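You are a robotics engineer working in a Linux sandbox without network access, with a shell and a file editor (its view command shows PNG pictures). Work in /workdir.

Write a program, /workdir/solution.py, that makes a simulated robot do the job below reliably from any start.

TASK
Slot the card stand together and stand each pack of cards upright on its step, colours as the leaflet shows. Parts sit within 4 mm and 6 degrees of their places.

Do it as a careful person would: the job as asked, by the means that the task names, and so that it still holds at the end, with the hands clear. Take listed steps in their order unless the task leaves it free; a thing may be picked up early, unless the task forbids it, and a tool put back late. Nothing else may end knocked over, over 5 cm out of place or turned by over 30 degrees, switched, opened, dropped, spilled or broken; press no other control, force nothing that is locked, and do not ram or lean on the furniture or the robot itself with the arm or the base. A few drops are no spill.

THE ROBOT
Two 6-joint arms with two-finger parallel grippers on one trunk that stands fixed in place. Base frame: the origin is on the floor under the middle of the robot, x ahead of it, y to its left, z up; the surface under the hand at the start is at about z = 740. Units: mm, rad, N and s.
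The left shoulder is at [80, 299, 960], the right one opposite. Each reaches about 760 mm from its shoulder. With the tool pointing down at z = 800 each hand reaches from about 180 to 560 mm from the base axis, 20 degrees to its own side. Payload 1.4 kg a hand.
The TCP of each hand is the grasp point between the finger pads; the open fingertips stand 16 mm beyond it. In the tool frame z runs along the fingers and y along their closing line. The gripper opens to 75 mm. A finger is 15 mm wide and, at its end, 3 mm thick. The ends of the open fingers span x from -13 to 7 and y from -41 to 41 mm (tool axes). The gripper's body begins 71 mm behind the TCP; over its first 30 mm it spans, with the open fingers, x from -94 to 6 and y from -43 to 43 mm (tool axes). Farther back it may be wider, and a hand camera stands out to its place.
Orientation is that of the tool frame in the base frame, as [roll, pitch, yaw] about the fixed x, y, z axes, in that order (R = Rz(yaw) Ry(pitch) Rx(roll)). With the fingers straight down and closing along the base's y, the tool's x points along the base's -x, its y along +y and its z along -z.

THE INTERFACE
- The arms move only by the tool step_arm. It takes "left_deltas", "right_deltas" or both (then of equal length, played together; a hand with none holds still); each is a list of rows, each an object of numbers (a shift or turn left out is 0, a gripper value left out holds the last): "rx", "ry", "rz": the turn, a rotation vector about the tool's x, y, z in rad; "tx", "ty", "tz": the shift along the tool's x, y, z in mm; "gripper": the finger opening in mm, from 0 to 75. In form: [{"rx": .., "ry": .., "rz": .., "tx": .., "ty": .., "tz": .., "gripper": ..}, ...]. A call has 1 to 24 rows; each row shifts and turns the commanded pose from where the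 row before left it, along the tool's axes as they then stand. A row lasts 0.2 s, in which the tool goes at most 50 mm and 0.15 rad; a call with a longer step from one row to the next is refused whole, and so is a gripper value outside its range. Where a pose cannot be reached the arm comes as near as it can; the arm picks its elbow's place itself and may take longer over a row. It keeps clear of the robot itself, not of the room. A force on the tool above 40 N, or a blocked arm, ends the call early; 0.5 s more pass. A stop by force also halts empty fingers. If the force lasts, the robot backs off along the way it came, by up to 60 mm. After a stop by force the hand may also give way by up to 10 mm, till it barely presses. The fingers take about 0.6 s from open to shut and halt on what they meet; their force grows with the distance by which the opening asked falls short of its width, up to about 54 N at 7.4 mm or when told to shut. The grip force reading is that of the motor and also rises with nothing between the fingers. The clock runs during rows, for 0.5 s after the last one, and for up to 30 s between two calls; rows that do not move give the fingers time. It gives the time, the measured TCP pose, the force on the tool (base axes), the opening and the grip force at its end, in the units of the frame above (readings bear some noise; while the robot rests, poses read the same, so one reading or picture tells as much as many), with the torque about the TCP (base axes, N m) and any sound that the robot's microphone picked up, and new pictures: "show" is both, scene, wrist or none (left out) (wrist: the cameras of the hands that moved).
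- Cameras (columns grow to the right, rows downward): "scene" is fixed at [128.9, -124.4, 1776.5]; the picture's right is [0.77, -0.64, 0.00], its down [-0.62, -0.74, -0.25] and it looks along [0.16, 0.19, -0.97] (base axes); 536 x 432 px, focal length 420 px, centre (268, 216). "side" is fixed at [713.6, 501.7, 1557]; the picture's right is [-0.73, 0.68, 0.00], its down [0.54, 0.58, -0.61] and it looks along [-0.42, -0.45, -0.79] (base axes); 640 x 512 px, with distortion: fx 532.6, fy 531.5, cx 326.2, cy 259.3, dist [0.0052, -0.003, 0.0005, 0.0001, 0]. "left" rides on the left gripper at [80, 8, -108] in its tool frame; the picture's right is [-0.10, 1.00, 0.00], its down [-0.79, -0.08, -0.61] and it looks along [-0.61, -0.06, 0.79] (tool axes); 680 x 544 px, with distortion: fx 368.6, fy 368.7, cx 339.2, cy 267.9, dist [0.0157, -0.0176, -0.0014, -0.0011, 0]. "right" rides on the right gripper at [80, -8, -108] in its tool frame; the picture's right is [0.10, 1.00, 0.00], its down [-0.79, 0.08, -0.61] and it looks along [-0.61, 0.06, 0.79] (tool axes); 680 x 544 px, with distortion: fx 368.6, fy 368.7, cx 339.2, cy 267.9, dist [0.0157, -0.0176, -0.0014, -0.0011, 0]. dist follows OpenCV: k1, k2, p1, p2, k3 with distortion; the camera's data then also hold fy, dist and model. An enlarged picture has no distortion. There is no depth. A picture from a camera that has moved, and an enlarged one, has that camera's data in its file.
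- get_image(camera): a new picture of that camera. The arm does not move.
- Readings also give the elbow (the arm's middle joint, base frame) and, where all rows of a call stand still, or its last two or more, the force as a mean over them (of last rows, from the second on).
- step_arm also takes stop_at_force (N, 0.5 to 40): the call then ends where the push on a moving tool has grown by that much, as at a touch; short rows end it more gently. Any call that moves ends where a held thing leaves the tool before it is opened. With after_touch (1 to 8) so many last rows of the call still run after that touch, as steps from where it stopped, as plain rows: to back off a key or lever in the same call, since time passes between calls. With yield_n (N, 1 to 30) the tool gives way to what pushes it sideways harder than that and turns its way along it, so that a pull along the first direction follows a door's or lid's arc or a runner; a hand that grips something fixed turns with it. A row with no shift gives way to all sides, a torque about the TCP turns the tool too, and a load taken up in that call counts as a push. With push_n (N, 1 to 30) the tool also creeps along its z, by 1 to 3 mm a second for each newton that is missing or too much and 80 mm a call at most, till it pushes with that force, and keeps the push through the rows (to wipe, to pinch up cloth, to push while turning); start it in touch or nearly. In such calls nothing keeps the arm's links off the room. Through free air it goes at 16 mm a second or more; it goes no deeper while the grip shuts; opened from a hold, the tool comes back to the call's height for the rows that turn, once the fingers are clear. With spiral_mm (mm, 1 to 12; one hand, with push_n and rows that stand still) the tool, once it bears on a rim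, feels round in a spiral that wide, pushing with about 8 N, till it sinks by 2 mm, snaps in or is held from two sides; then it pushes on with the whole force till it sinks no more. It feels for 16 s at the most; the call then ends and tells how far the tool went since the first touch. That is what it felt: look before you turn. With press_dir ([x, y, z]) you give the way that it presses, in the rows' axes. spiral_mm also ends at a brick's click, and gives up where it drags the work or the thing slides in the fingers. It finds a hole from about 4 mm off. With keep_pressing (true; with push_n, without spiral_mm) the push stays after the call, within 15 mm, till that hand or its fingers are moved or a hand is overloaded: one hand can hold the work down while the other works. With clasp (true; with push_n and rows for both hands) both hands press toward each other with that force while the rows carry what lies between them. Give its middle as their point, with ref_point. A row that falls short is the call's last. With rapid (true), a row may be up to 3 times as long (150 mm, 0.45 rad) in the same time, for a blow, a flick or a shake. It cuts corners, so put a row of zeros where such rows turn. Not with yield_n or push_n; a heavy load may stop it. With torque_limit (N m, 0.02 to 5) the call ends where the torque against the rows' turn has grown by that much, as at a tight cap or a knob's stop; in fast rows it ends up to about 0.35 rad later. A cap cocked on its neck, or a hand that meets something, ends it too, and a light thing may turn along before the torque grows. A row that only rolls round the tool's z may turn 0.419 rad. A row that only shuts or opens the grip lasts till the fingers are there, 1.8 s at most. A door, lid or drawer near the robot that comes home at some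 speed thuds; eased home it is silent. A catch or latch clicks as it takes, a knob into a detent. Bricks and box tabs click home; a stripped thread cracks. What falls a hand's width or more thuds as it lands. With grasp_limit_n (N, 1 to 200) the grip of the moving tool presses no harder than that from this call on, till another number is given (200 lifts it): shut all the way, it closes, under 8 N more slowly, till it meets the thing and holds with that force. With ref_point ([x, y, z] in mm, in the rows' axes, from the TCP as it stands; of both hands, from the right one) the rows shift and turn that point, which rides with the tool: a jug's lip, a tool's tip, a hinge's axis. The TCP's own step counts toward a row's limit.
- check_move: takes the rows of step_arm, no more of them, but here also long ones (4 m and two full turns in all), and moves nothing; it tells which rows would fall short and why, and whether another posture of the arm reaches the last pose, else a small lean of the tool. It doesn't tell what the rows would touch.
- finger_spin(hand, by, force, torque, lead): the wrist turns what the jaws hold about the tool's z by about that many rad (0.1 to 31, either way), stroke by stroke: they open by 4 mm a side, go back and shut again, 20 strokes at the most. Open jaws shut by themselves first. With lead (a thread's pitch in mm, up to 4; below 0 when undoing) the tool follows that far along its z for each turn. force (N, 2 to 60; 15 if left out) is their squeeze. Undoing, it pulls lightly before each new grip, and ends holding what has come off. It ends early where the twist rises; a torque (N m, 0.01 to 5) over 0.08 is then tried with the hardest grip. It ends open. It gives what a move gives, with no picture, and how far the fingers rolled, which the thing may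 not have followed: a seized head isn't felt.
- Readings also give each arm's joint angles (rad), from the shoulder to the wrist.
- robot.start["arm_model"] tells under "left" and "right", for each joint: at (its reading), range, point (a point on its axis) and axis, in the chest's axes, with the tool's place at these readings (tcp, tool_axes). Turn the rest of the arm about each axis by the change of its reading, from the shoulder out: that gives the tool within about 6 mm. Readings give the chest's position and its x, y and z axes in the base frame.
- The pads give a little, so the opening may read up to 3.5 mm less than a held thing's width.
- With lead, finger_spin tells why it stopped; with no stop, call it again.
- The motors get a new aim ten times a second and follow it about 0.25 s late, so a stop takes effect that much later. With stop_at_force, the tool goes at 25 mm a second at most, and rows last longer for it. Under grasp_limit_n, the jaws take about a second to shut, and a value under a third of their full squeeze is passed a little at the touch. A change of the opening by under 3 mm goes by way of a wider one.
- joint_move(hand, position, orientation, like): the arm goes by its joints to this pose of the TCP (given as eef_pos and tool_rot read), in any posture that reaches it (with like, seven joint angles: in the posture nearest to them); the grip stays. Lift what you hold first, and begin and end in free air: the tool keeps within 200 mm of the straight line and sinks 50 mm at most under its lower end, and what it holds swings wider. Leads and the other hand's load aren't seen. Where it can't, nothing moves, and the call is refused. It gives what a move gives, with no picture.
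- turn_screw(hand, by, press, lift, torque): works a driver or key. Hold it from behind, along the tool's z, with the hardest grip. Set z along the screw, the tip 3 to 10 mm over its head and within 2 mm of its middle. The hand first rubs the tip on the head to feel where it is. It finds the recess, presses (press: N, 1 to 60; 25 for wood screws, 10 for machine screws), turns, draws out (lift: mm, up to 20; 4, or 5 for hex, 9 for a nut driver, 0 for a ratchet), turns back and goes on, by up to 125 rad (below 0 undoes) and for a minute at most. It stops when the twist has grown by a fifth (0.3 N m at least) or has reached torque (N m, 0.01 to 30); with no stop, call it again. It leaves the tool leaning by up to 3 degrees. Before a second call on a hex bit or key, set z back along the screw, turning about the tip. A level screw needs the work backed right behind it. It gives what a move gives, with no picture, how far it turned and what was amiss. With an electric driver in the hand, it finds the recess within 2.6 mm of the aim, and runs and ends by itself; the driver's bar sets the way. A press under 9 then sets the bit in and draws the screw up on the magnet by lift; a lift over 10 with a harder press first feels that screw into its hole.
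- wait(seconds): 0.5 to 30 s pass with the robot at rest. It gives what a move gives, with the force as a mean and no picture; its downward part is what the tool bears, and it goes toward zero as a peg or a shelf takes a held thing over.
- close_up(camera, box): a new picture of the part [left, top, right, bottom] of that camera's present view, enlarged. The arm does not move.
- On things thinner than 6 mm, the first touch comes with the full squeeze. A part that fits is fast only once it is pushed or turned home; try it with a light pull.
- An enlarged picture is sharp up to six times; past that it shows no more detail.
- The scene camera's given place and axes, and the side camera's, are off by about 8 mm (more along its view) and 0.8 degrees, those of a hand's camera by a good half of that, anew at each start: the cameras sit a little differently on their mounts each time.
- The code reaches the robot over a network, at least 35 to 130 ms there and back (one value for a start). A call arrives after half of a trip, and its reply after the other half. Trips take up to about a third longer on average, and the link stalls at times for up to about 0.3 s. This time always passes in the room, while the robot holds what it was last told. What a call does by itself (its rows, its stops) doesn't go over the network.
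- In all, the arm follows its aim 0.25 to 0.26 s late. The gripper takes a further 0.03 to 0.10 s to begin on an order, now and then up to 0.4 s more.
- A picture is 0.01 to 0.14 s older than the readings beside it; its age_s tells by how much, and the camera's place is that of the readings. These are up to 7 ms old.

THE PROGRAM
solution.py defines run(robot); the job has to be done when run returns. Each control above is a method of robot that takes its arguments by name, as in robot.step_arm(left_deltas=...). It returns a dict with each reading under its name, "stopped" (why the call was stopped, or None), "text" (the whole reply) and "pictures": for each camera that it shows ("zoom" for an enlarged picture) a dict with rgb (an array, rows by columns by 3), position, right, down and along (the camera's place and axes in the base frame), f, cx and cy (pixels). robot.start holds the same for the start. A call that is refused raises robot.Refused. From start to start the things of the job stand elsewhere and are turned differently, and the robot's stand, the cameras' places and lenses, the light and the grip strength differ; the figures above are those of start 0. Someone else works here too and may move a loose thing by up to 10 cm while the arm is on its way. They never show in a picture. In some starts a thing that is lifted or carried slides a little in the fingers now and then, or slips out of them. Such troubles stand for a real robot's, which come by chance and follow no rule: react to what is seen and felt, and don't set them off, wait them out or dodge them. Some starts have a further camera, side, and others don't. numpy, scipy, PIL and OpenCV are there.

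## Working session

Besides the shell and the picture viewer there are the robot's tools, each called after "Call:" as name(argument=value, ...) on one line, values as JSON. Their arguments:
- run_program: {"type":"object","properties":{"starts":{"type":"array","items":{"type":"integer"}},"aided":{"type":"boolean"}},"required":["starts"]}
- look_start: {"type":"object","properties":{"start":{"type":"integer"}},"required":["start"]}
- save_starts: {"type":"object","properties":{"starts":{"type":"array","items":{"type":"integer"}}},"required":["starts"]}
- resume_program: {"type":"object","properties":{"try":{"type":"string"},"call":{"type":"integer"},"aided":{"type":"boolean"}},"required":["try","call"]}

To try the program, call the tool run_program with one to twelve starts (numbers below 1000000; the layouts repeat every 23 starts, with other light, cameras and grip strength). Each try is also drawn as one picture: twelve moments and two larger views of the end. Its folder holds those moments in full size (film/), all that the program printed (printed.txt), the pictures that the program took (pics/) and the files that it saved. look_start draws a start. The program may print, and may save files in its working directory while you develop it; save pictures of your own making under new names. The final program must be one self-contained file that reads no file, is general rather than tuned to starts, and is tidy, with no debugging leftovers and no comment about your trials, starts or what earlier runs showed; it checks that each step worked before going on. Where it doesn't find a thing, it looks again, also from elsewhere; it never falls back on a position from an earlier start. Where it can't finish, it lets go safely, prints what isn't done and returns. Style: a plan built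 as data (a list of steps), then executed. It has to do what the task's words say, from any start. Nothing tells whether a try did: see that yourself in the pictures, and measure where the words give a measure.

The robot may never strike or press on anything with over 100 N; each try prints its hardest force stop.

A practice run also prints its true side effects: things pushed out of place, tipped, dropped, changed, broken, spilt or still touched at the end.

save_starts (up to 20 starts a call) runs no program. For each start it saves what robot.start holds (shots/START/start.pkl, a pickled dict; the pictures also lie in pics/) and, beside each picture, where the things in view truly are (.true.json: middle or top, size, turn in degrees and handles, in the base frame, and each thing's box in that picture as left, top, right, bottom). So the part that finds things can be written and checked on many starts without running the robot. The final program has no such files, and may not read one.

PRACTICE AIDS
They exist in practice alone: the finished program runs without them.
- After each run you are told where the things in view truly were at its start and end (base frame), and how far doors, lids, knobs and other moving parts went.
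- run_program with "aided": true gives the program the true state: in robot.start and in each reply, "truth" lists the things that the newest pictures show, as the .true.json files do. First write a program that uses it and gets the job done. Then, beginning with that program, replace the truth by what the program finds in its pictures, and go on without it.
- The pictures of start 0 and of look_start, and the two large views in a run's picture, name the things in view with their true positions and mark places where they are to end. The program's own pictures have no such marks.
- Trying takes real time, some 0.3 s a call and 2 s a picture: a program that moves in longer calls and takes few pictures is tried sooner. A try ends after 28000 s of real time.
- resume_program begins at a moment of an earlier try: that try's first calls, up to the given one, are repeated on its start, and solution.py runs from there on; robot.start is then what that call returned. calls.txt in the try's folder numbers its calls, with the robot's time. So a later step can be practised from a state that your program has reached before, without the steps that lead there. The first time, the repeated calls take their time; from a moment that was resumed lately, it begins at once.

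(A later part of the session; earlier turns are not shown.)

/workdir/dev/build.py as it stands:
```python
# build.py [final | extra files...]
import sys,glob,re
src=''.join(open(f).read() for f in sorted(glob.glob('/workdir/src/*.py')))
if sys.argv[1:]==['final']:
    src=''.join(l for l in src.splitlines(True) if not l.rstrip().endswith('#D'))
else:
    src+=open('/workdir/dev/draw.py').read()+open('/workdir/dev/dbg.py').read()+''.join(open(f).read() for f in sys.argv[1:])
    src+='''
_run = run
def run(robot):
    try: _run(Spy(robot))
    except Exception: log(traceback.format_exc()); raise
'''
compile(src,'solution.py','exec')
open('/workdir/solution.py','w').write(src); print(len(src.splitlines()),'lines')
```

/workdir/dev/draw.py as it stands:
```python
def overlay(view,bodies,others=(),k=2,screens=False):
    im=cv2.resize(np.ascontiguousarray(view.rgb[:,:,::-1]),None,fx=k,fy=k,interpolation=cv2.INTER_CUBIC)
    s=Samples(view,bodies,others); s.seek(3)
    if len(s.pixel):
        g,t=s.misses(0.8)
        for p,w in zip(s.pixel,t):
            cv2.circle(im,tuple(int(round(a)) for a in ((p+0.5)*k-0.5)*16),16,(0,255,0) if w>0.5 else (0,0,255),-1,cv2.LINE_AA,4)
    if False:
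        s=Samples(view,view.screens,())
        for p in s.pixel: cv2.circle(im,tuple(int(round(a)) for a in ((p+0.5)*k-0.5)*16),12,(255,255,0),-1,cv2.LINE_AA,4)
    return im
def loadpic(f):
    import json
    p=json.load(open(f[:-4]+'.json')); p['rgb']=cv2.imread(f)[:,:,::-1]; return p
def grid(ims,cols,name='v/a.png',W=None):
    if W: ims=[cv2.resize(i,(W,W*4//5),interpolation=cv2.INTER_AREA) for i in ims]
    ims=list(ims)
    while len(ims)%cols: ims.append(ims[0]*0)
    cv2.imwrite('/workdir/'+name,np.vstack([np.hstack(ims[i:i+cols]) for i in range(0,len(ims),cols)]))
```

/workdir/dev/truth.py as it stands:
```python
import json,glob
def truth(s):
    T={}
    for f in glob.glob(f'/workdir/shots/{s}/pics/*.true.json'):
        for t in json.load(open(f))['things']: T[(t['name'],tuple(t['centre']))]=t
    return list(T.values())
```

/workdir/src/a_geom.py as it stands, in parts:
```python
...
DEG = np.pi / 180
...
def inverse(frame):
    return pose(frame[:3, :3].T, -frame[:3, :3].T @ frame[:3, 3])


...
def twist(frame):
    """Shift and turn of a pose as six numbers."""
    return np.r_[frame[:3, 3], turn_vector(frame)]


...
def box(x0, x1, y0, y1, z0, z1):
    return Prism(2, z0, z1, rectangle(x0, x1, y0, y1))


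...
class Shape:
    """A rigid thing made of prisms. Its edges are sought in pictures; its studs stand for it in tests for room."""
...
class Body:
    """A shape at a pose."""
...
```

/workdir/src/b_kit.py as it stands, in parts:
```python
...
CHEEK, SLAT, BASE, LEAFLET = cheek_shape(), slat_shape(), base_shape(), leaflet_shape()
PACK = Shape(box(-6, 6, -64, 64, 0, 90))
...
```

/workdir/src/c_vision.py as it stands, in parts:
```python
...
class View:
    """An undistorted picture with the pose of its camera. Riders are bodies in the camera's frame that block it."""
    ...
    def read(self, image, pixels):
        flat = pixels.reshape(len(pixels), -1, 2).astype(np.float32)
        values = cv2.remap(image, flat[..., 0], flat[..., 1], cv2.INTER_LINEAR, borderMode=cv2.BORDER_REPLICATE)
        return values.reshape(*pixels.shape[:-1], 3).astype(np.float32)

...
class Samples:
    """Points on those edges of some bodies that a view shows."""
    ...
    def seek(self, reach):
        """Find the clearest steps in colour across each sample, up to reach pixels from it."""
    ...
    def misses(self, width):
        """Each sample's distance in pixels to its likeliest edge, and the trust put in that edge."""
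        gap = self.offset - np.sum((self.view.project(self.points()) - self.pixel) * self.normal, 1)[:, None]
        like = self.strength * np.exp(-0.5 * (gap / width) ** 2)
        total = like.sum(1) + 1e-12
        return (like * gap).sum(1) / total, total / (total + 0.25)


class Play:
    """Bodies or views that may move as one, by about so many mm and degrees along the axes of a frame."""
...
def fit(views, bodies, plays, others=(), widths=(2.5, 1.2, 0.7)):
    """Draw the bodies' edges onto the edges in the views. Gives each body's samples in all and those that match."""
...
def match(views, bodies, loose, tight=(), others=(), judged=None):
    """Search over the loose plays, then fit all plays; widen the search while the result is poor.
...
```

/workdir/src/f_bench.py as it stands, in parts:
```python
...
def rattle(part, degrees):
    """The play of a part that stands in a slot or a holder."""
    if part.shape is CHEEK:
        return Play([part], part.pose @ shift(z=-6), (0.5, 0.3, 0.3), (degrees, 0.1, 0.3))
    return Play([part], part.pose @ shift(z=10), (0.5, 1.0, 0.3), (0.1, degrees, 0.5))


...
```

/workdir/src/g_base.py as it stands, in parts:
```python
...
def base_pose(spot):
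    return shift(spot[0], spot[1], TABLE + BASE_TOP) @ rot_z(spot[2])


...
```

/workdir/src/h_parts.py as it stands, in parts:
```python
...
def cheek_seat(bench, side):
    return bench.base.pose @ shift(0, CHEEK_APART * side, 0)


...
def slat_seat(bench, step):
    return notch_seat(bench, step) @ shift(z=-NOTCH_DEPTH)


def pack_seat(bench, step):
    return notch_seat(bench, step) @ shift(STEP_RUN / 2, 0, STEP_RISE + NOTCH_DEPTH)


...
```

```bash
cd /workdir && for n in 5 13 19; do OMP_NUM_THREADS=1 python3 dev/fake.py $n | cut -c1-200; done; python3 dev/build.py
```

```text
  FAIL slot in slat 6 from the front the left hand has no grasp for the slat ['install', 'choose_grasp']
part [522.25 310.13 748.  ] -23 seat [424.   63.  889.5]
-1.6 20 seat -0.07 [-0.56  0.65  0.69  1.61  0.29  0.99] tray -0.12 [0.17 0.51 1.84 0.61 0.53 2.18] free [60. 60. 39. 43. 60. 60.] slat tray [ 7. 60. 60. 35.]
-1.6 30 seat 0.13 [-0.49  0.5   0.96  1.41  0.46  1.01] tray -0.27 [0.23 0.62 1.68 0.84 0.67 2.32] free [60. 60. 40. 43. 60. 60.] slat tray [ 7. 60. 60. 35.]
-1.6 40 seat 0.29 [-0.43  0.4   1.16  1.24  0.62  1.03] tray -0.45 [0.28 0.77 1.47 1.12 0.78 2.5 ] free [60. 60. 40. 44. 60. 60.] slat tray [ 7. 60. 60. 36.]
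-1.6 50 seat 0.46 [-0.37  0.32  1.34  1.07  0.8   1.03] tray -0.66 [0.32 0.96 1.21 1.45 0.86 2.72] free [60. 58. 33. 34. 51. 60.] slat tray [ 7. 60. 60. 37.]
-1.6 60 seat 0.56 [-0.31  0.32  1.73  0.62  0.97  1.01] tray -0.89 [0.34 1.2  0.85 1.85 0.89 2.95] free [60. 44.  4. 13. 29. 60.] slat tray [ 8. 60. 60. 39.]
1.6 0 seat -0.23 [-0.5   0.64  0.74  1.77 -0.   -2.07] tray 0.05 [ 0.11  0.9   0.73  1.49  0.01 -1.06] free [60. 60. 44. 58. 60. 60.] slat tray [10. 60. 60. 37.]
5 76s rows 1921 basemoves 1 0/15 0/15 1/-10 3/0 3/10 3/15 3/20 free 12 12 7 5 6 6 6 maxchecks 135
  FAIL stand its pack on step 5 the right hand has no grasp for the pack ['install', 'choose_grasp']
part [ 546.66 -348.67  748.  ] 5 seat [462.5 -69.5 917.5]
1.6 30 seat -0.29 [ 0.44  0.84  0.24  1.82 -0.47 -1.08] tray 0.05 [-0.21  0.81  0.86  1.49 -0.55 -1.92] free [60. 60. 47. 60. 60. 60.] pack tray [ 5. 60. 60. 40.]
1.6 40 seat -0.23 [ 0.38  0.84  0.24  1.77 -0.64 -1.09] tray -0.06 [-0.32  0.64  1.58  0.86 -0.8  -2.11] free [60. 60. 47. 60. 60. 60.] pack tray [ 5. 60. 60. 41.]
1.6 50 seat 0.11 [ 0.32  0.58  0.77  1.43 -0.81 -1.09] tray -0.26 [-0.37  0.81  1.42  1.07 -0.94 -2.32] free [60. 60. 40. 42. 59. 60.] pack tray [ 6. 60. 60. 42.]
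1.6 60 seat 0.33 [ 0.27  0.47  1.04  1.2  -0.99 -1.07] tray -0.53 [-0.41  1.01  1.15  1.44 -1.04 -2.59] free [60. 40. 14. 19. 36. 60.] pack tray [ 8. 60. 60. 43.]
13 35s rows 3166 basemoves 1 0/15 0/15 0/15 0/20 0/25 0/35 0/45 0/55 0/15 0/15 0/30 2/35 free 12 12 12 6 6 6 6 7 10 5 5 5 maxchecks 61
  FAIL stand its pack on step 5 the right hand has no grasp for the pack ['install', 'choose_grasp']
part [ 541.28 -189.06  748.  ] 17 seat [464.5   0.5 917.5]
1.6 20 seat -0.26 [ 0.62  0.89  0.24  1.8  -0.28 -0.92] tray 0.05 [ 0.19  0.86  0.73  1.49 -0.36 -1.68] free [60. 60. 47. 60. 60. 60.] pack tray [ 1. 41. 35. 15.]
1.6 30 seat -0.19 [ 0.57  0.88  0.24  1.72 -0.43 -0.93] tray 0.04 [ 0.13  1.03  0.68  1.49 -0.52 -1.76] free [60. 60. 47. 60. 60. 60.] pack tray [ 4. 55. 48. 28.]
1.6 40 seat -0.18 [ 0.52  0.87  0.24  1.64 -0.59 -0.93] tray 0.05 [ 0.08  1.08  0.7   1.49 -0.69 -1.86] free [60. 60. 48. 60. 60. 60.] pack tray [ 5. 60. 60. 41.]
1.6 50 seat 0.13 [ 0.47  0.73  0.55  1.38 -0.75 -0.9 ] tray -0.03 [-0.03  0.6   1.38  1.14 -0.95 -2.09] free [60. 60. 42. 55. 60. 60.] pack tray [ 6. 60. 60. 42.]
1.6 60 seat 0.52 [ 0.42  0.53  0.98  1.02 -0.91 -0.84] tray -0.28 [-0.07  0.89  1.36  1.14 -1.08 -2.34] free [60. 40. 16. 19. 36. 60.] pack tray [ 8. 60. 60. 43.]
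19 25s rows 3242 basemoves 1 0/15 0/15 0/15 0/15 0/20 0/30 0/40 1/50 0/20 0/30 0/40 0/45 free 12 12 12 6 6 6 6 7 10 5 5 5 maxchecks 75
1468 lines
```

Call:
run_program(starts=[11], aided=true)

```text
start 11: the program crashed; ended at 942 s after 393 calls; force stops 0; side effects: none; picture: runs/014_start11/film.png
truly, at the start (base frame, mm): card stand base middle [401.0, 36.0, 749.0], turned -101.0 degrees; stepped cheek middle [400.0, 393.0, 838.0], turned -90.0 degrees; stepped cheek middle [404.0, -319.0, 838.0], turned -81.0 degrees; teal name slat middle [300.0, 275.0, 790.0], turned -90.0 degrees; plain slat middle [340.0, 275.0, 790.0], turned -90.0 degrees; plain slat middle [380.0, 275.0, 790.0], turned -90.0 degrees; plain slat middle [420.0, 275.0, 790.0], turned -90.0 degrees; plain slat middle [460.0, 275.0, 790.0], turned -90.0 degrees; plain slat middle [500.0, 275.0, 790.0], turned -90.0 degrees; yellow notecard pack middle [385.0, -204.0, 793.0], turned -81.0 degrees; pink notecard pack middle [482.0, -188.0, 793.0], turned -81.0 degrees; green notecard pack middle [289.0, -220.0, 793.0], turned -81.0 degrees; purple notecard pack middle [337.0, -212.0, 793.0], turned -81.0 degrees; blue notecard pack middle [434.0, -196.0, 793.0], turned -81.0 degrees; card pack tray middle [391.0, -240.0, 756.0], turned -81.0 degrees; slat tray middle [400.0, 305.0, 756.0], turned -90.0 degrees
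truly, at the end (base frame, mm): card stand base middle [365.0, 5.0, 749.0], turned -91.0 degrees; stepped cheek middle [366.0, 50.0, 837.0], turned -91.0 degrees; stepped cheek middle [364.0, -40.0, 837.0], turned -91.0 degrees; teal name slat middle [313.0, 6.0, 802.0], turned -91.0 degrees; plain slat middle [334.0, 5.0, 828.0], turned -91.0 degrees; plain slat middle [354.0, 5.0, 854.0], turned -91.0 degrees; plain slat middle [375.0, 5.0, 880.0], turned -91.0 degrees; plain slat middle [396.0, 4.0, 906.0], turned -91.0 degrees; plain slat middle [417.0, 4.0, 932.0], turned -91.0 degrees; yellow notecard pack middle [321.0, 5.0, 859.0], turned -91.0 degrees; pink notecard pack middle [482.0, -188.0, 793.0], turned -81.0 degrees; green notecard pack middle [288.0, -220.0, 793.0], turned -81.0 degrees; purple notecard pack middle [337.0, -212.0, 793.0], turned -81.0 degrees; blue notecard pack middle [434.0, -196.0, 793.0], turned -81.0 degrees; card pack tray middle [391.0, -240.0, 756.0], turned -81.0 degrees; slat tray middle [401.0, 305.0, 756.0], turned -90.0 degrees
Traceback (most recent call last):
  File "solution.py", line 1467, in run
    try: _run(Spy(robot))
         ~~~~^^^^^^^^^^^^
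  File "solution.py", line 1415, in run
    step.action(bench, *step.arguments)
    ~~~~~~~~~~~^^^^^^^^^^^^^^^^^^^^^^^^
  File "solution.py", line 1373, in install
    raise Trouble(f"the {part.name} does not sit in its place")
<run_path>.Trouble: the pack does not sit in its place
```

```bash
cd /workdir; grep -v -e settle -e 'shot' -e travel -e viewpoint runs/014_start11/log.txt | sed -n '/right cheek/,/slat 3/p' | cut -c1-210
```

```text
[62 137s 121s] STEP slot in the right cheek
[62 137s 121s]   grasp ((0, (16, 0, 80)), 0, 15) slack 0.5384437044419177 free 12
[64 140s 124s]    located right moved [ 3.02 -3.1  -0.02 -0.35 -0.27 -0.48] prior [6.57 5.26 4.27 1.   1.18 0.9 ]
[67 148s 128s]    located right moved [-0.02  0.16  0.04  0.21  0.05 -0.12] prior [4.5  3.92 3.13 0.71 0.68 0.8 ]
[72 164s 138s]   gripped 5.7 q [-0.05  0.47  1.79  0.7  -0.06 -0.16]
[73 166s 141s]   lift [-3.18 -0.58 -6.6 ] [ 1.6 -1.   1.3]
[74 169s 143s]   lift [-18.08  -3.13 -14.47] [-1.8 -0.5 -1.1]
[75 170s 145s]   lift [-18.18  -2.73 -13.61] [-3.   0.5 -0.5]
[77 173s 149s]    located left moved [-1.35 -1.51 -0.98 -0.42 -0.12 -0.17] prior [6.8  5.18 4.43 1.19 1.34 0.95]
[79 178s 155s]    hold moved [-0.09 -2.33  3.34 -0.57  5.38  0.62] doubt [0.37 0.41 0.34 0.12 0.12 0.13] base [362.14  16.62] -0.13
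[79 178s 155s]   watch [ -9.61 -16.33  45.36  -2.64   6.77   0.22] F [0.9 0.  0.9]
[85 198s 177s]    hold moved [ 0.35 -1.49 -0.11 -0.27 -0.19  0.24] doubt [0.32 0.36 0.34 0.1  0.1  0.11] base [363.52  16.16] -0.0
[85 198s 177s]   watch [-2.81 -1.26 12.44 -0.34  0.19  0.3 ] F [-1.3 -1.8 -0.7]
[88 209s 197s]    hold moved [ 0.93 -0.48 -0.25  0.07  0.05 -0.04] doubt [0.32 0.37 0.34 0.1  0.1  0.11] base [363.79  15.95] -0.08
[88 209s 197s]   watch [-0.34  0.74 16.08  0.25  0.39 -0.04] F [ 0.3 -0.2 -0.3]
[90 214s 206s]    hold moved [-0.41  0.83  0.2  -0.11 -0.09  0.13] doubt [0.32 0.37 0.34 0.1  0.1  0.11] base [364.08  15.81] -0.05
[90 214s 206s]   watch [-1.44  2.01 15.89  0.11  0.07  0.45] F [ 0.1 -0.4 -0.6]
[92 220s 215s]    hold moved [ 0.27 -0.1   0.    0.11  0.07  0.1 ] doubt [0.32 0.37 0.35 0.1  0.1  0.11] base [364.33  15.71] -0.04
[92 220s 215s]   watch [-0.73  0.9  16.21  0.36  0.09 -0.05] F [-1.9 -1.2 -1. ]
[94 225s 225s]    hold moved [ 0.75 -0.39  0.14  0.04  0.    0.  ] doubt [0.32 0.37 0.35 0.1  0.1  0.11] base [364.54  15.64] -0.02
[94 225s 225s]   watch [ 0.73 -0.5  15.9   0.06 -0.   -0.09] F [-1.  -0.5 -0.9]
[96 229s 233s]    hold moved [-0.49 -0.12 -1.47  0.83  1.06 -0.02] doubt [0.33 0.39 0.42 0.13 0.15 0.12] base [364.58  15.55] -0.01
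[96 229s 233s]   watch [-0.47  0.32  1.59  0.98  1.34  0.17] F [ 2.4  2.6 -0.5]
[98 232s 239s]    hold moved [ 0.75 -0.83  0.62 -0.67 -0.67 -0.06] doubt [0.32 0.38 0.41 0.12 0.14 0.12] base [364.74  15.48] 0.03
[98 232s 239s]   watch [-0.27  0.15  0.4  -0.44 -0.23  0.17] F [0.8 1.4 2.3]
[103 241s 248s]   watch [-0.51  0.2   0.17  0.18  0.2   0.04] F [ 1.   1.3 -0.5]
[103 241s 248s] STEP slot in the left cheek
[103 241s 248s]   grasp ((0, (16, 0, 80)), 0, 15) slack 0.5838135328990506 free 12
[105 245s 253s]    located left moved [-2.98 -0.71  0.49 -0.18  0.02  0.13] prior [6.06 4.8  4.23 1.02 1.18 0.88]
[108 252s 260s]    located left moved [-0.15  0.28  0.32  0.12 -0.02 -0.14] prior [4.17 3.8  3.04 0.73 0.66 0.82]
[113 268s 280s]   gripped 5.4 q [0.25 0.45 1.81 0.65 0.07 0.27]
[114 271s 284s]   lift [ 0.48  0.58 -7.51] [ 0.1 -1.4 -0.1]
[115 273s 288s]   lift [-13.7   -0.42 -13.19] [-1.8 -0.2 -0.9]
[116 275s 291s]   lift [-15.84  -1.15 -13.34] [-1.  -0.7  0. ]
[118 277s 298s]    located right moved [ 0.15 -0.24  0.68  0.04 -0.41 -0.27] prior [7.01 5.55 4.67 1.25 1.39 1.02]
[120 283s 306s]    hold moved [ 2.22  0.95  0.75  0.31  3.84 -0.3 ] doubt [0.39 0.42 0.35 0.12 0.12 0.13] base [363.59  16.59] -0.34
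[120 283s 306s]   watch [-8.89 12.9  43.25  1.92  6.71 -0.26] F [-2.3  1.8  0.1]
[126 302s 340s]    hold moved [ 0.62 -0.27  0.6   0.06  0.01 -0.33] doubt [0.33 0.38 0.36 0.11 0.11 0.12] base [364.52  16.76] -0.44
[126 302s 340s]   watch [-0.64 -0.23 11.39  0.27  0.3  -0.1 ] F [ 0.4 -0.4 -0.1]
[130 318s 362s]    hold moved [ 0.68  0.36 -0.04  0.06 -0.14 -0.08] doubt [0.33 0.38 0.35 0.1  0.11 0.12] base [364.9   16.57] -0.5
[130 318s 362s]   watch [ 0.95 -0.52 15.5   0.04 -0.06  0.07] F [-0.5 -0.2 -0.9]
[132 324s 370s]    hold moved [-0.23 -0.64 -0.24  0.04 -0.01 -0.1 ] doubt [0.33 0.38 0.35 0.1  0.11 0.12] base [365.   16.5] -0.5
[132 324s 370s]   watch [-0.49 -0.36 15.76  0.02 -0.08 -0.11] F [ 0.2  0.3 -1.2]
[134 328s 376s]    hold moved [ 0.9   0.96 -0.42 -0.66  0.7   0.12] doubt [0.34 0.4  0.44 0.14 0.16 0.13] base [365.07  16.37] -0.52
[134 328s 376s]   watch [-0.38 -0.51  1.09 -0.69  0.98  0.07] F [ 0.4 -0.6  0.4]
[136 331s 382s]    hold moved [ 0.31  0.28  0.71  0.53 -0.51  0.12] doubt [0.34 0.4  0.44 0.13 0.15 0.12] base [365.17  16.39] -0.51
[136 331s 382s]   watch [-0.55 -0.12  0.72  0.46 -0.34 -0.13] F [-0.9  1.7  0.7]
[141 340s 389s]   watch [-0.64 -0.36  0.37 -0.19  0.21 -0.05] F [-0.2  1.3 -0.3]
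[141 340s 389s] STEP slot in slat 1 from the front
[141 340s 389s]   grasp ((0, (0, 0, 76)), -1.5707963267948966, 15) slack 0.5226747139249641 free 12
[143 344s 393s]    located left moved [-0.64  3.19 -0.38 -0.6   0.39  0.36] prior [5.36 7.11 4.83 1.57 1.36 1.08]
[146 351s 398s]    located left moved [ 0.05  0.33  0.03  0.   -0.03 -0.  ] prior [3.63 3.94 2.8  0.66 0.65 0.73]
[149 360s 403s]   gripped 5.2 q [-0.1   0.12  2.34  0.72  0.27  1.5 ]
[150 363s 406s]   lift [-0.56  1.04 -2.19] [ 1.6  0.5 -0.9]
[151 365s 407s]   lift [-1.57 -0.3  -0.05] [-1.5 -1.   0.2]
[152 369s 412s]   lift [ 1.09 -0.63 -3.13] [ 2.8 -0.4  0.1]
[154 370s 414s]    located right moved [-0.85  0.73 -1.05 -0.19 -0.15  0.02] prior [3.86 3.66 3.01 0.76 0.78 0.73]
[156 374s 419s]    hold moved [ 3.64  1.32 -0.17  0.12 -0.8  -0.39] doubt [0.44 0.56 0.27 0.15 0.1  0.16] base [364.4   17.03] -0.37
[156 374s 419s]   watch [-9.34  4.65 73.75  0.1  -0.11 -0.46] F [-1.5  2.  -1.6]
[159 380s 427s]    hold moved [-0.29 -0.52  0.02  0.02  0.06 -0.17] doubt [0.37 0.46 0.25 0.12 0.09 0.14] base [364.94  17.34] -0.36
[159 380s 427s]   watch [-7.07 -0.15 60.3   0.39  0.37  0.06] F [ 0.4 -1.2 -0.8]
[161 386s 434s]    hold moved [0.6  0.6  0.05 0.04 0.01 0.04] doubt [0.38 0.46 0.25 0.12 0.09 0.14] base [365.34  17.59] -0.38
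[161 386s 434s]   watch [-7.25 -0.23 65.12 -0.36 -0.14 -0.3 ] F [-0.6  0.6 -0.1]
[164 393s 443s]    hold moved [ 0.06  0.31 -0.02 -0.04  0.02 -0.07] doubt [0.35 0.43 0.25 0.1  0.08 0.13] base [365.77  17.81] -0.39
[164 393s 443s]   watch [-4.37  0.25 33.91 -0.11 -0.06  0.14] F [-1.   0.9 -1.1]
[167 401s 450s]    hold moved [ 0.47 -0.15  0.36  0.02 -0.11 -0.01] doubt [0.35 0.42 0.26 0.09 0.09 0.13] base [366.18  18.04] -0.4
[167 401s 450s]   watch [ 0.55  0.44  7.6   0.24 -0.12  0.13] F [-1.   2.  -0.7]
[169 405s 454s]    hold moved [ 0.62  0.69  0.11 -0.11  0.11  0.02] doubt [0.34 0.41 0.26 0.09 0.09 0.12] base [366.34  18.14] -0.39
[169 405s 454s]   watch [ 0.2  -0.31 -0.09 -0.15 -0.01  0.25] F [0.7 0.  3.3]
[173 412s 458s]   watch [ 0.17 -0.33 -0.12 -0.2   0.15  0.21] F [ 0.3  0.  -1.4]
[173 412s 458s] STEP slot in slat 2 from the front
[173 412s 459s]   grasp ((0, (0, 0, 76)), -1.5707963267948966, 15) slack 0.38536207602318906 free 6.284655224169883
[175 416s 461s]    located left moved [-0.63  1.11  0.22 -0.02  0.03  0.03] prior [3.51 3.86 2.96 0.72 0.66 0.68]
[178 423s 465s]    located left moved [ 1.46  0.08 -0.75 -0.06 -0.05 -0.23] prior [3.11 3.27 2.47 0.56 0.55 0.6 ]
[181 432s 468s]   gripped 4.8 q [-0.08  0.26  2.17  0.76  0.27  1.51]
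[182 434s 470s]   lift [-1.23 -0.54 -4.38] [-1.7 -0.4 -2.8]
[183 437s 472s]   lift [-1.01  1.03 -0.99] [-0.5  0.6 -0.1]
[184 441s 474s]   lift [ 2.21 -0.45 -0.57] [ 0.5  0.4 -0.7]
[186 442s 476s]    located right moved [-1.22  0.72 -1.02 -0.27 -0.14 -0.09] prior [3.08 2.95 2.53 0.59 0.6  0.61]
[188 445s 480s]    hold moved [ 1.42  0.29 -4.78 -0.65 -0.07 -0.17] doubt [0.43 0.58 0.26 0.16 0.1  0.16] base [364.25  16.62] -0.32
[188 445s 480s]   watch [-8.24  2.51 70.76 -0.88  0.56  0.28] F [-1.8  2.1 -1.1]
[190 451s 484s]    hold moved [-1.4  -1.67 -0.3   0.05 -0.04 -0.23] doubt [0.38 0.48 0.25 0.13 0.09 0.14] base [363.79  16.28] -0.24
[190 451s 484s]   watch [-6.65 -1.17 59.99  0.3   0.14 -0.17] F [-0.6  0.2  0. ]
[192 457s 489s]    hold moved [ 0.05  0.18  0.01 -0.01 -0.08  0.12] doubt [0.39 0.48 0.24 0.13 0.09 0.14] base [363.48  15.97] -0.21
[192 457s 489s]   watch [-7.91  0.32 65.58 -0.05  0.17 -0.16] F [-1.1  1.  -0.4]
[195 465s 496s]    hold moved [-0.51 -0.37 -0.13 -0.01  0.19 -0.12] doubt [0.37 0.47 0.26 0.16 0.1  0.14] base [363.23  15.68] -0.17
[195 465s 496s]   watch [-3.88 -0.96 33.99 -0.06  0.06 -0.24] F [-0.2  0.5 -0.1]
[198 472s 507s]    hold moved [ 0.51  0.75  0.47 -0.07 -0.14  0.22] doubt [0.36 0.44 0.27 0.15 0.1  0.14] base [362.97  15.44] -0.15
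[198 472s 507s]   watch [ 0.71  0.45  9.98 -0.18 -0.48  0.1 ] F [-1.3  2.4  0. ]
[200 476s 514s]    hold moved [-0.35 -0.33  0.08  0.05 -0.05  0.15] doubt [0.36 0.44 0.28 0.15 0.1  0.14] base [362.91  15.34] -0.14
[200 476s 514s]   watch [ 0.23  0.21 -0.13 -0.09 -0.52  0.24] F [-1.7  0.8 -0.6]
[204 483s 520s]   watch [ 0.06  0.03 -0.24 -0.23  0.18  0.25] F [-1.1  1.7 -1. ]
[204 483s 520s] STEP slot in slat 3 from the front
```

View /workdir/runs/014_start11/film.png

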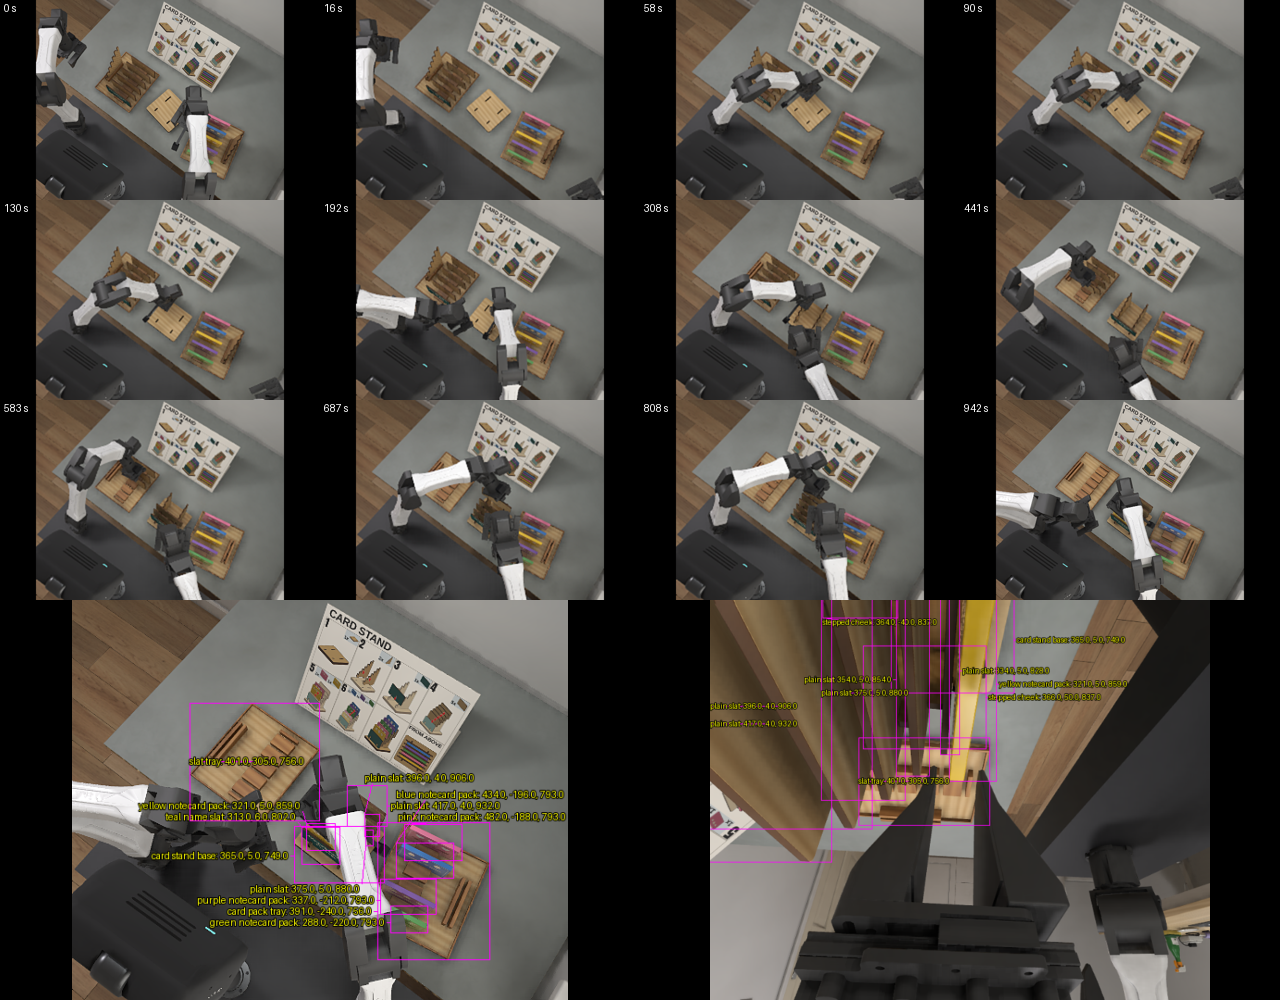

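```bash
cd /workdir; grep -v -e settle -e travel runs/014_start11/log.txt | sed -n '/pack on step 1/,$p' | cut -c1-190 | head -40; grep -e 'STEP' -e '  watch' runs/014_start11/log.txt | sed -n '/slat 5/,/pack on/p' | cut -c1-120
```

```text
[350 838s 776s] STEP stand its pack on step 1
[350 838s 776s]   grasp ((0, (0, 0, 84)), 1.5707963267948966, 20) slack 0.29552055489511897 free 12
[352 842s 779s]    shot 110 [0.87] [663 574]
[352 842s 779s]    located right moved [ 0.25 -0.01 -0.94 -0.24  0.15 -0.35] prior [5.8  6.81 5.51 1.56 1.38 1.13]
[355 849s 783s]    shot 111 [0.87] [678 593]
[355 849s 783s]    located right moved [ 1.82  1.21 -0.77  0.21 -0.17  0.09] prior [3.75 3.91 2.95 0.69 0.65 0.76]
[358 858s 788s]   gripped 11.5 q [ 0.22  0.46  1.86  0.9  -0.36 -1.46]
[359 861s 789s]   lift [-0.44 -0.23 -1.32] [-1.8 -0.7 -0.7]
[360 863s 791s]   lift [-3.26 -0.99 -2.5 ] [-2.  -0.6 -1.5]
[361 867s 793s]   lift [-1.1   0.38 -1.25] [ 1.7  0.3 -0.8]
[361 867s 793s]    viewpoint left 141 32 340 0
[363 870s 796s]    shot 112 [0.78] [497 386]
[363 870s 796s]    located left moved [-0.12 -2.   -2.38  0.48 -0.1  -0.19] prior [4.57 3.81 3.45 0.87 0.96 0.76]
[365 873s 799s]    shot 113 [0.89] [717 639 173 173]
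[365 873s 799s]    hold moved [ 1.55 -2.12 -2.36 -0.26 -0.02 -0.76] doubt [0.43 0.55 0.25 0.16 0.1  0.18] base [359.76  15.02] -0.2
[365 873s 799s]   watch [-8.6  -6.72 79.06 -0.31  0.44 -0.56] F [-1.2 -3.5 -1.5]
[368 880s 804s]    shot 114 [0.88] [730 645 194 194]
[368 880s 804s]    hold moved [-0.78  0.29  0.01 -0.09 -0.12  0.18] doubt [0.39 0.47 0.24 0.14 0.09 0.15] base [360.25  14.67] -0.16
[368 880s 804s]   watch [-7.83 -2.12 68.05 -0.33  0.32  0.26] F [-0.4 -0.6 -1.3]
[370 886s 808s]    shot 115 [0.89] [715 638 190 190]
[370 886s 808s]    hold moved [ 0.6   0.73 -2.5   0.94 -0.    0.03] doubt [0.39 0.48 0.24 0.14 0.09 0.15] base [360.61  14.37] -0.1
[370 886s 808s]   watch [-3.63  1.88 67.51  0.93 -0.09  0.12] F [-0.7 -0.7 -1.4]
[372 892s 812s]    shot 116 [0.91] [710 647 191 189]
[372 892s 812s]    hold moved [ 0.12  0.06 -0.12 -0.08  0.09  0.11] doubt [0.39 0.48 0.24 0.14 0.09 0.16] base [360.83  14.08] -0.08
[372 892s 812s]   watch [-2.65  1.38 70.12 -0.1  -0.09 -0.28] F [-0.4 -0.4 -1.8]
[375 900s 818s]    shot 117 [0.9] [773 692 214 212]
[375 900s 818s]    hold moved [-0.9   0.79 -4.72  1.16 -0.04 -0.04] doubt [0.36 0.44 0.24 0.12 0.09 0.13] base [361.19  13.72] -0.01
[375 900s 818s]   watch [-5.09  1.35 32.06  1.02  0.31  0.01] F [-0.9 -0.2 -1.3]
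[377 905s 822s]    shot 118 [0.92] [815 752 210 209]
[377 905s 822s]    hold moved [ 0.42  0.15 -0.22 -0.02  0.12 -0.06] doubt [0.37 0.44 0.24 0.12 0.09 0.14] base [361.38  13.44] 0.09
[377 905s 822s]   watch [ 0.21  1.12 38.42  0.2  -0.27 -0.19] F [-0.2 -0.2 -1. ]
[379 911s 826s]    shot 119 [0.91] [818 745 213 212]
[379 911s 826s]    hold moved [ 0.63 -0.82 -0.37  0.04 -0.01 -0.03] doubt [0.37 0.44 0.24 0.12 0.09 0.14] base [361.46  13.2 ] 0.06
[379 911s 826s]   watch [-2.5  -1.59 34.97 -0.16  0.02  0.15] F [-0.9 -1.3 -1.4]
[381 916s 830s]    shot 120 [0.91] [819 744 215 211]
[381 916s 830s]    hold moved [-0.16  0.09  0.11 -0.19 -0.2   0.05] doubt [0.37 0.45 0.25 0.12 0.09 0.14] base [361.64  12.97] 0.1
[381 916s 830s]   watch [ 0.96 -0.64 29.09 -0.29 -0.29 -0.29] F [0.6 1.3 4. ]
[384 923s 836s]    shot 121 [0.93] [815 757 210 209]
[384 923s 836s]    hold moved [ 0.59 -0.44  0.2   0.1   0.17 -0.03] doubt [0.37 0.44 0.24 0.12 0.09 0.14] base [361.69  12.82] 0.12
[384 923s 836s]   watch [-0.21  0.4  37.9   0.26  0.04  0.05] F [-1.4  0.  -1.1]
[273 648s 651s] STEP slot in slat 5 from the front
[289 687s 672s]   watch [-0.37 -1.27 79.17 -0.46 -1.01  0.07] F [-3.2  2.7 -1.8]
[292 694s 677s]   watch [-7.21  1.13 59.21  0.76  0.77  0.13] F [ 1.7 -1.8  0.6]
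[294 699s 681s]   watch [-7.02 -0.9  64.06 -0.09 -0.11 -0.25] F [-0.8  1.  -1.6]
[297 707s 686s]   watch [-3.91  0.2  33.73 -0.07  0.03 -0.02] F [-1.6  0.  -1.4]
[300 715s 693s]   watch [ 1.17 -0.59 11.14 -0.69 -0.17 -0.17] F [1.3 0.5 0.1]
[302 718s 697s]   watch [ 1.51  0.46 -0.84  0.08 -0.69  0.18] F [-0.9  0.9 -0.3]
[306 725s 701s]   watch [ 1.43  0.74 -1.11 -0.07  0.17  0.23] F [ 0.7  0.8 -0.9]
[306 725s 701s] STEP slot in slat 6 from the front
[322 764s 723s]   watch [-4.93  0.71 70.67  0.64  0.52 -0.11] F [ 3.2 -1.2  1.1]
[325 771s 727s]   watch [-5.24 -1.77 63.89  0.49  0.28 -0.25] F [-0.7  0.5 -0.8]
[330 789s 738s]   watch [-3.29  1.77 31.04  0.25  0.15  0.2 ] F [ 2.3 -0.7 -0.6]
[332 794s 742s]   watch [-4.18  0.54 34.78  0.15 -0.17  0.12] F [-0.7  0.2 -1.5]
[335 802s 748s]   watch [-1.94  1.38 12.78 -0.07 -0.05 -0.18] F [-0.7 -0.2 -0.7]
[339 815s 757s]   watch [-4.53  1.41 34.51 -0.02  0.02 -0.17] F [-2.  -0.7 -1.6]
[341 820s 761s]   watch [-3.44 -0.24 33.03 -0.02  0.06  0.28] F [ 0.   0.1 -1.1]
[344 828s 768s]   watch [ 2.52  0.06  6.98 -0.34 -0.17  0.07] F [ 0.6 -0.4 -0.8]
[346 831s 772s]   watch [ 2.82  0.81 -0.85 -0.4  -0.45  0.16] F [ 3.6 -1.5  2.4]
[350 838s 776s]   watch [ 2.92  1.08 -1.12  0.11  0.04  0.14] F [ 0.1 -0.2  0.8]
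[350 838s 776s] STEP stand its pack on step 1
```

```bash
cd /workdir && grep -v -e settle -e travel runs/014_start11/log.txt | tail -22 | head -12| cut -c1-190; cat dev/ov.py dev/draw.py; grep -n -B1 -e '2.92  1.08' runs/014_start11/log.txt; python3 dev/ov.py 014 2 109-109 123-125
```

```text
[384 923s 836s]    shot 121 [0.93] [815 757 210 209]
[384 923s 836s]    hold moved [ 0.59 -0.44  0.2   0.1   0.17 -0.03] doubt [0.37 0.44 0.24 0.12 0.09 0.14] base [361.69  12.82] 0.12
[384 923s 836s]   watch [-0.21  0.4  37.9   0.26  0.04  0.05] F [-1.4  0.  -1.1]
[386 928s 840s]    shot 122 [0.92] [832 764 170 164]
[386 928s 840s]    hold moved [ 0.94 -0.85 -1.09 -0.36 -0.6  -0.24] doubt [0.48 0.56 0.29 0.28 0.14 0.17] base [361.81  12.64] 0.12
[386 928s 840s]   watch [ 3.09 -1.8  20.54 -0.41 -0.46 -0.03] F [-1.2 -0.2 -1.1]
[389 935s 847s]    shot 123 [0.94] [869 817 140 135]
[389 935s 847s]    hold moved [ 1.07 -1.81 -0.35 -0.19 -0.27 -0.33] doubt [0.65 0.78 0.43 0.37 0.22 0.22] base [361.84  12.45] 0.16
[389 935s 847s]   watch [ 3.06 -1.74 -1.09 -0.16 -0.58 -0.95] F [-0.3 -0.5  0.1]
[393 942s 851s]    shot 124 [0.94] [898 841 170 168]
[393 942s 851s]   watch [ 2.81 -2.04 -1.77 -1.07 -1.03 -0.94] F [1.8 1.2 0.3]
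[393 942s 851s] Traceback (most recent call last):
import sys,glob,cv2,numpy as np,os
run=sorted(glob.glob('/workdir/runs/'+(sys.argv[1] if sys.argv[1]!='last' else '')+'*'),key=os.path.getmtime)[-1]
cols=int(sys.argv[2]); idx=[]
for a in sys.argv[3:]: idx+=list(range(int(a.split('-')[0]),int(a.split('-')[-1])+1))
fs=[f for f in (['%s/ov/%03d.jpg'%(run,i) for i in idx] or sorted(glob.glob(run+'/ov/*'))) if os.path.exists(f)]
W=int(os.environ.get('W',1800//cols));H=W*4//5
ims=[]
for f in fs:
    im=cv2.resize(cv2.imread(f),(W,H),interpolation=cv2.INTER_AREA); cv2.putText(im,os.path.basename(f)[:-4],(5,18),0,0.6,(0,255,255),2); ims.append(im)
while len(ims)%cols: ims.append(ims[0]*0)
cv2.imwrite('/workdir/v/a.png',np.vstack([np.hstack(ims[i:i+cols]) for i in range(0,len(ims),cols)]))
def overlay(view,bodies,others=(),k=2,screens=False):
    im=cv2.resize(np.ascontiguousarray(view.rgb[:,:,::-1]),None,fx=k,fy=k,interpolation=cv2.INTER_CUBIC)
    s=Samples(view,bodies,others); s.seek(3)
    if len(s.pixel):
        g,t=s.misses(0.8)
        for p,w in zip(s.pixel,t):
            cv2.circle(im,tuple(int(round(a)) for a in ((p+0.5)*k-0.5)*16),16,(0,255,0) if w>0.5 else (0,0,255),-1,cv2.LINE_AA,4)
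    if False:
        s=Samples(view,view.screens,())
        for p in s.pixel: cv2.circle(im,tuple(int(round(a)) for a in ((p+0.5)*k-0.5)*16),12,(255,255,0),-1,cv2.LINE_AA,4)
    return im
def loadpic(f):
    import json
    p=json.load(open(f[:-4]+'.json')); p['rgb']=cv2.imread(f)[:,:,::-1]; return p
def grid(ims,cols,name='v/a.png',W=None):
    if W: ims=[cv2.resize(i,(W,W*4//5),interpolation=cv2.INTER_AREA) for i in ims]
    ims=list(ims)
    while len(ims)%cols: ims.append(ims[0]*0)
    cv2.imwrite('/workdir/'+name,np.vstack([np.hstack(ims[i:i+cols]) for i in range(0,len(ims),cols)]))
431-[350 838s 776s]    shot 109 [0.97] [513 498 201 200]
432:[350 838s 776s]   watch [ 2.92  1.08 -1.12  0.11  0.04  0.14] F [ 0.1 -0.2  0.8]
```

View /workdir/v/a.png

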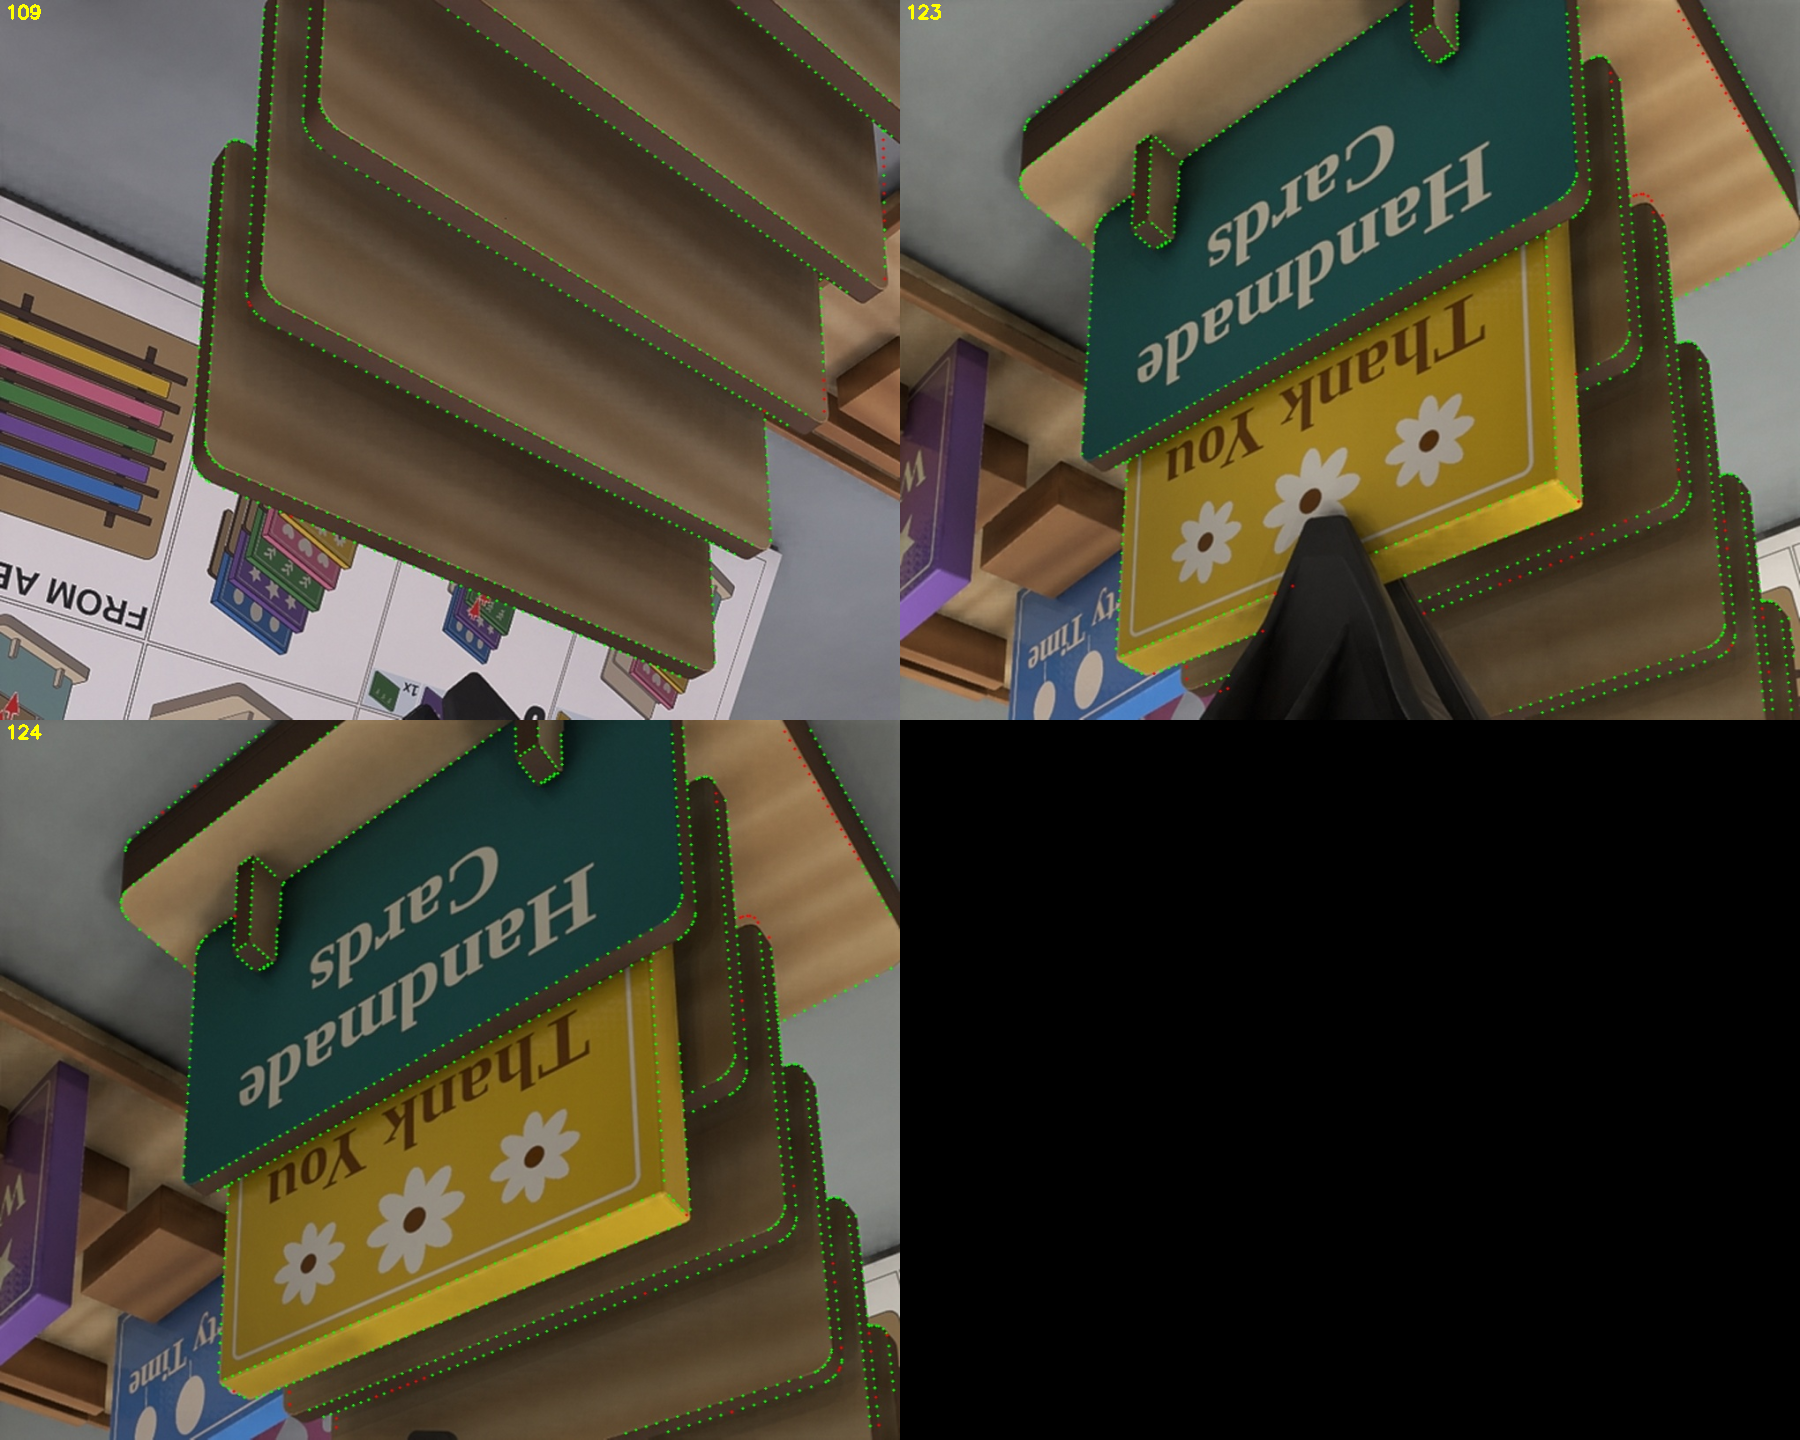

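```bash
cd /workdir && ls runs/014_start11/pics | tail -6; cat > dev/p1.py <<'E'
exec(open('dev/lib.py').read())
import json
SIX=np.array([1,1,1,DEG,DEG,DEG])
def shot(*a): pass
fs=sorted(glob.glob('runs/014_start11/pics/*.png'))
print([ (t['name'],t.get('size')) for t in truth(11) if 'yellow' in t['name'] or 'teal' in t['name']])
v=View(loadpic(fs[-1]))
class B: pass
b=B(); b.base=Body('base',BASE,base_pose((362,12,0))); b.stand=[b.base]
for s in(-1,1): b.stand.append(Body('c',CHEEK,cheek_seat(b,s)))
for i in range(6): b.stand.append(Body('s',SLAT,slat_seat(b,i)))
p=Body('p',PACK,pack_seat(b,0))
print(match([v],b.stand+[p],[Play([v],v.pose,10,3)]))
print(match([v],b.stand,[Play([v],p.pose,3,1)],[rattle(x,1.0) for x in b.stand[1:]],[p]))
for i in range(6): print(twist(inverse(slat_seat(b,i))@b.stand[3+i].pose)/SIX)
for t,w,h in((12,128,90),(12,127,90),(12,127,89),(12,126,90),(11,127,89),(11.5,127.5,89.7)):
    p=Body('p',Shape(box(-t/2,t/2,-w/2,w/2,0,h)),pack_seat(b,0))
    for k in range(3): c=fit([v],[p],[Play([p],p.pose,5,2)],b.stand)
    s=Samples(v,[p],b.stand); s.seek(3); g,tr=s.misses(0.8)
    print(t,w,h,twist(inverse(pack_seat(b,0))@p.pose)/SIX,c[p],np.sqrt(np.sum(g*g*tr)/tr.sum()).round(3))
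cv2.imwrite('v/a.png',cv2.resize(np.ascontiguousarray(v.rgb[::-1,::-1,::-1])[10:330,130:540],None,fx=3,fy=3,interpolation=cv2.INTER_CUBIC))
E
python3 dev/p1.py
```

```text
439_zoom.json
439_zoom.png
442_zoom.json
442_zoom.png
446_zoom.json
446_zoom.png
[('teal name slat', [150.0, 6.0, 84.0]), ('yellow notecard pack', [128.0, 12.0, 90.0])]
0.8485130111524164
0.9731843575418995
[ 0.23  0.14  0.13  0.03 -0.07 -0.07]
[0.3  0.23 0.12 0.03 0.16 0.21]
[ 0.13  0.14 -0.01  0.02  0.3  -0.02]
[0.16 0.2  0.09 0.02 0.27 0.04]
[0.22 0.21 0.09 0.   0.05 0.18]
[ 0.24 -0.01  0.09  0.01 -0.09 -0.05]
12 128 90 [ 4.3  -3.5  -2.76 -0.9  -1.53 -1.19] [162 161] 0.274
12 127 90 [ 2.52 -2.2  -1.48 -0.9  -1.45 -1.2 ] [163 161] 0.238
12 127 89 [ 2.41 -2.13 -0.44 -0.89 -1.44 -1.18] [163 161] 0.249
12 126 90 [ 0.16 -0.42  0.16 -0.77 -1.3  -1.04] [178 177] 0.248
11 127 89 [ 3.79 -2.2   2.11 -1.46 -4.31 -1.71] [181 150] 0.574
11.5 127.5 89.7 [ 4.31 -3.22 -1.21 -1.18 -2.55 -1.44] [163 154] 0.484
```

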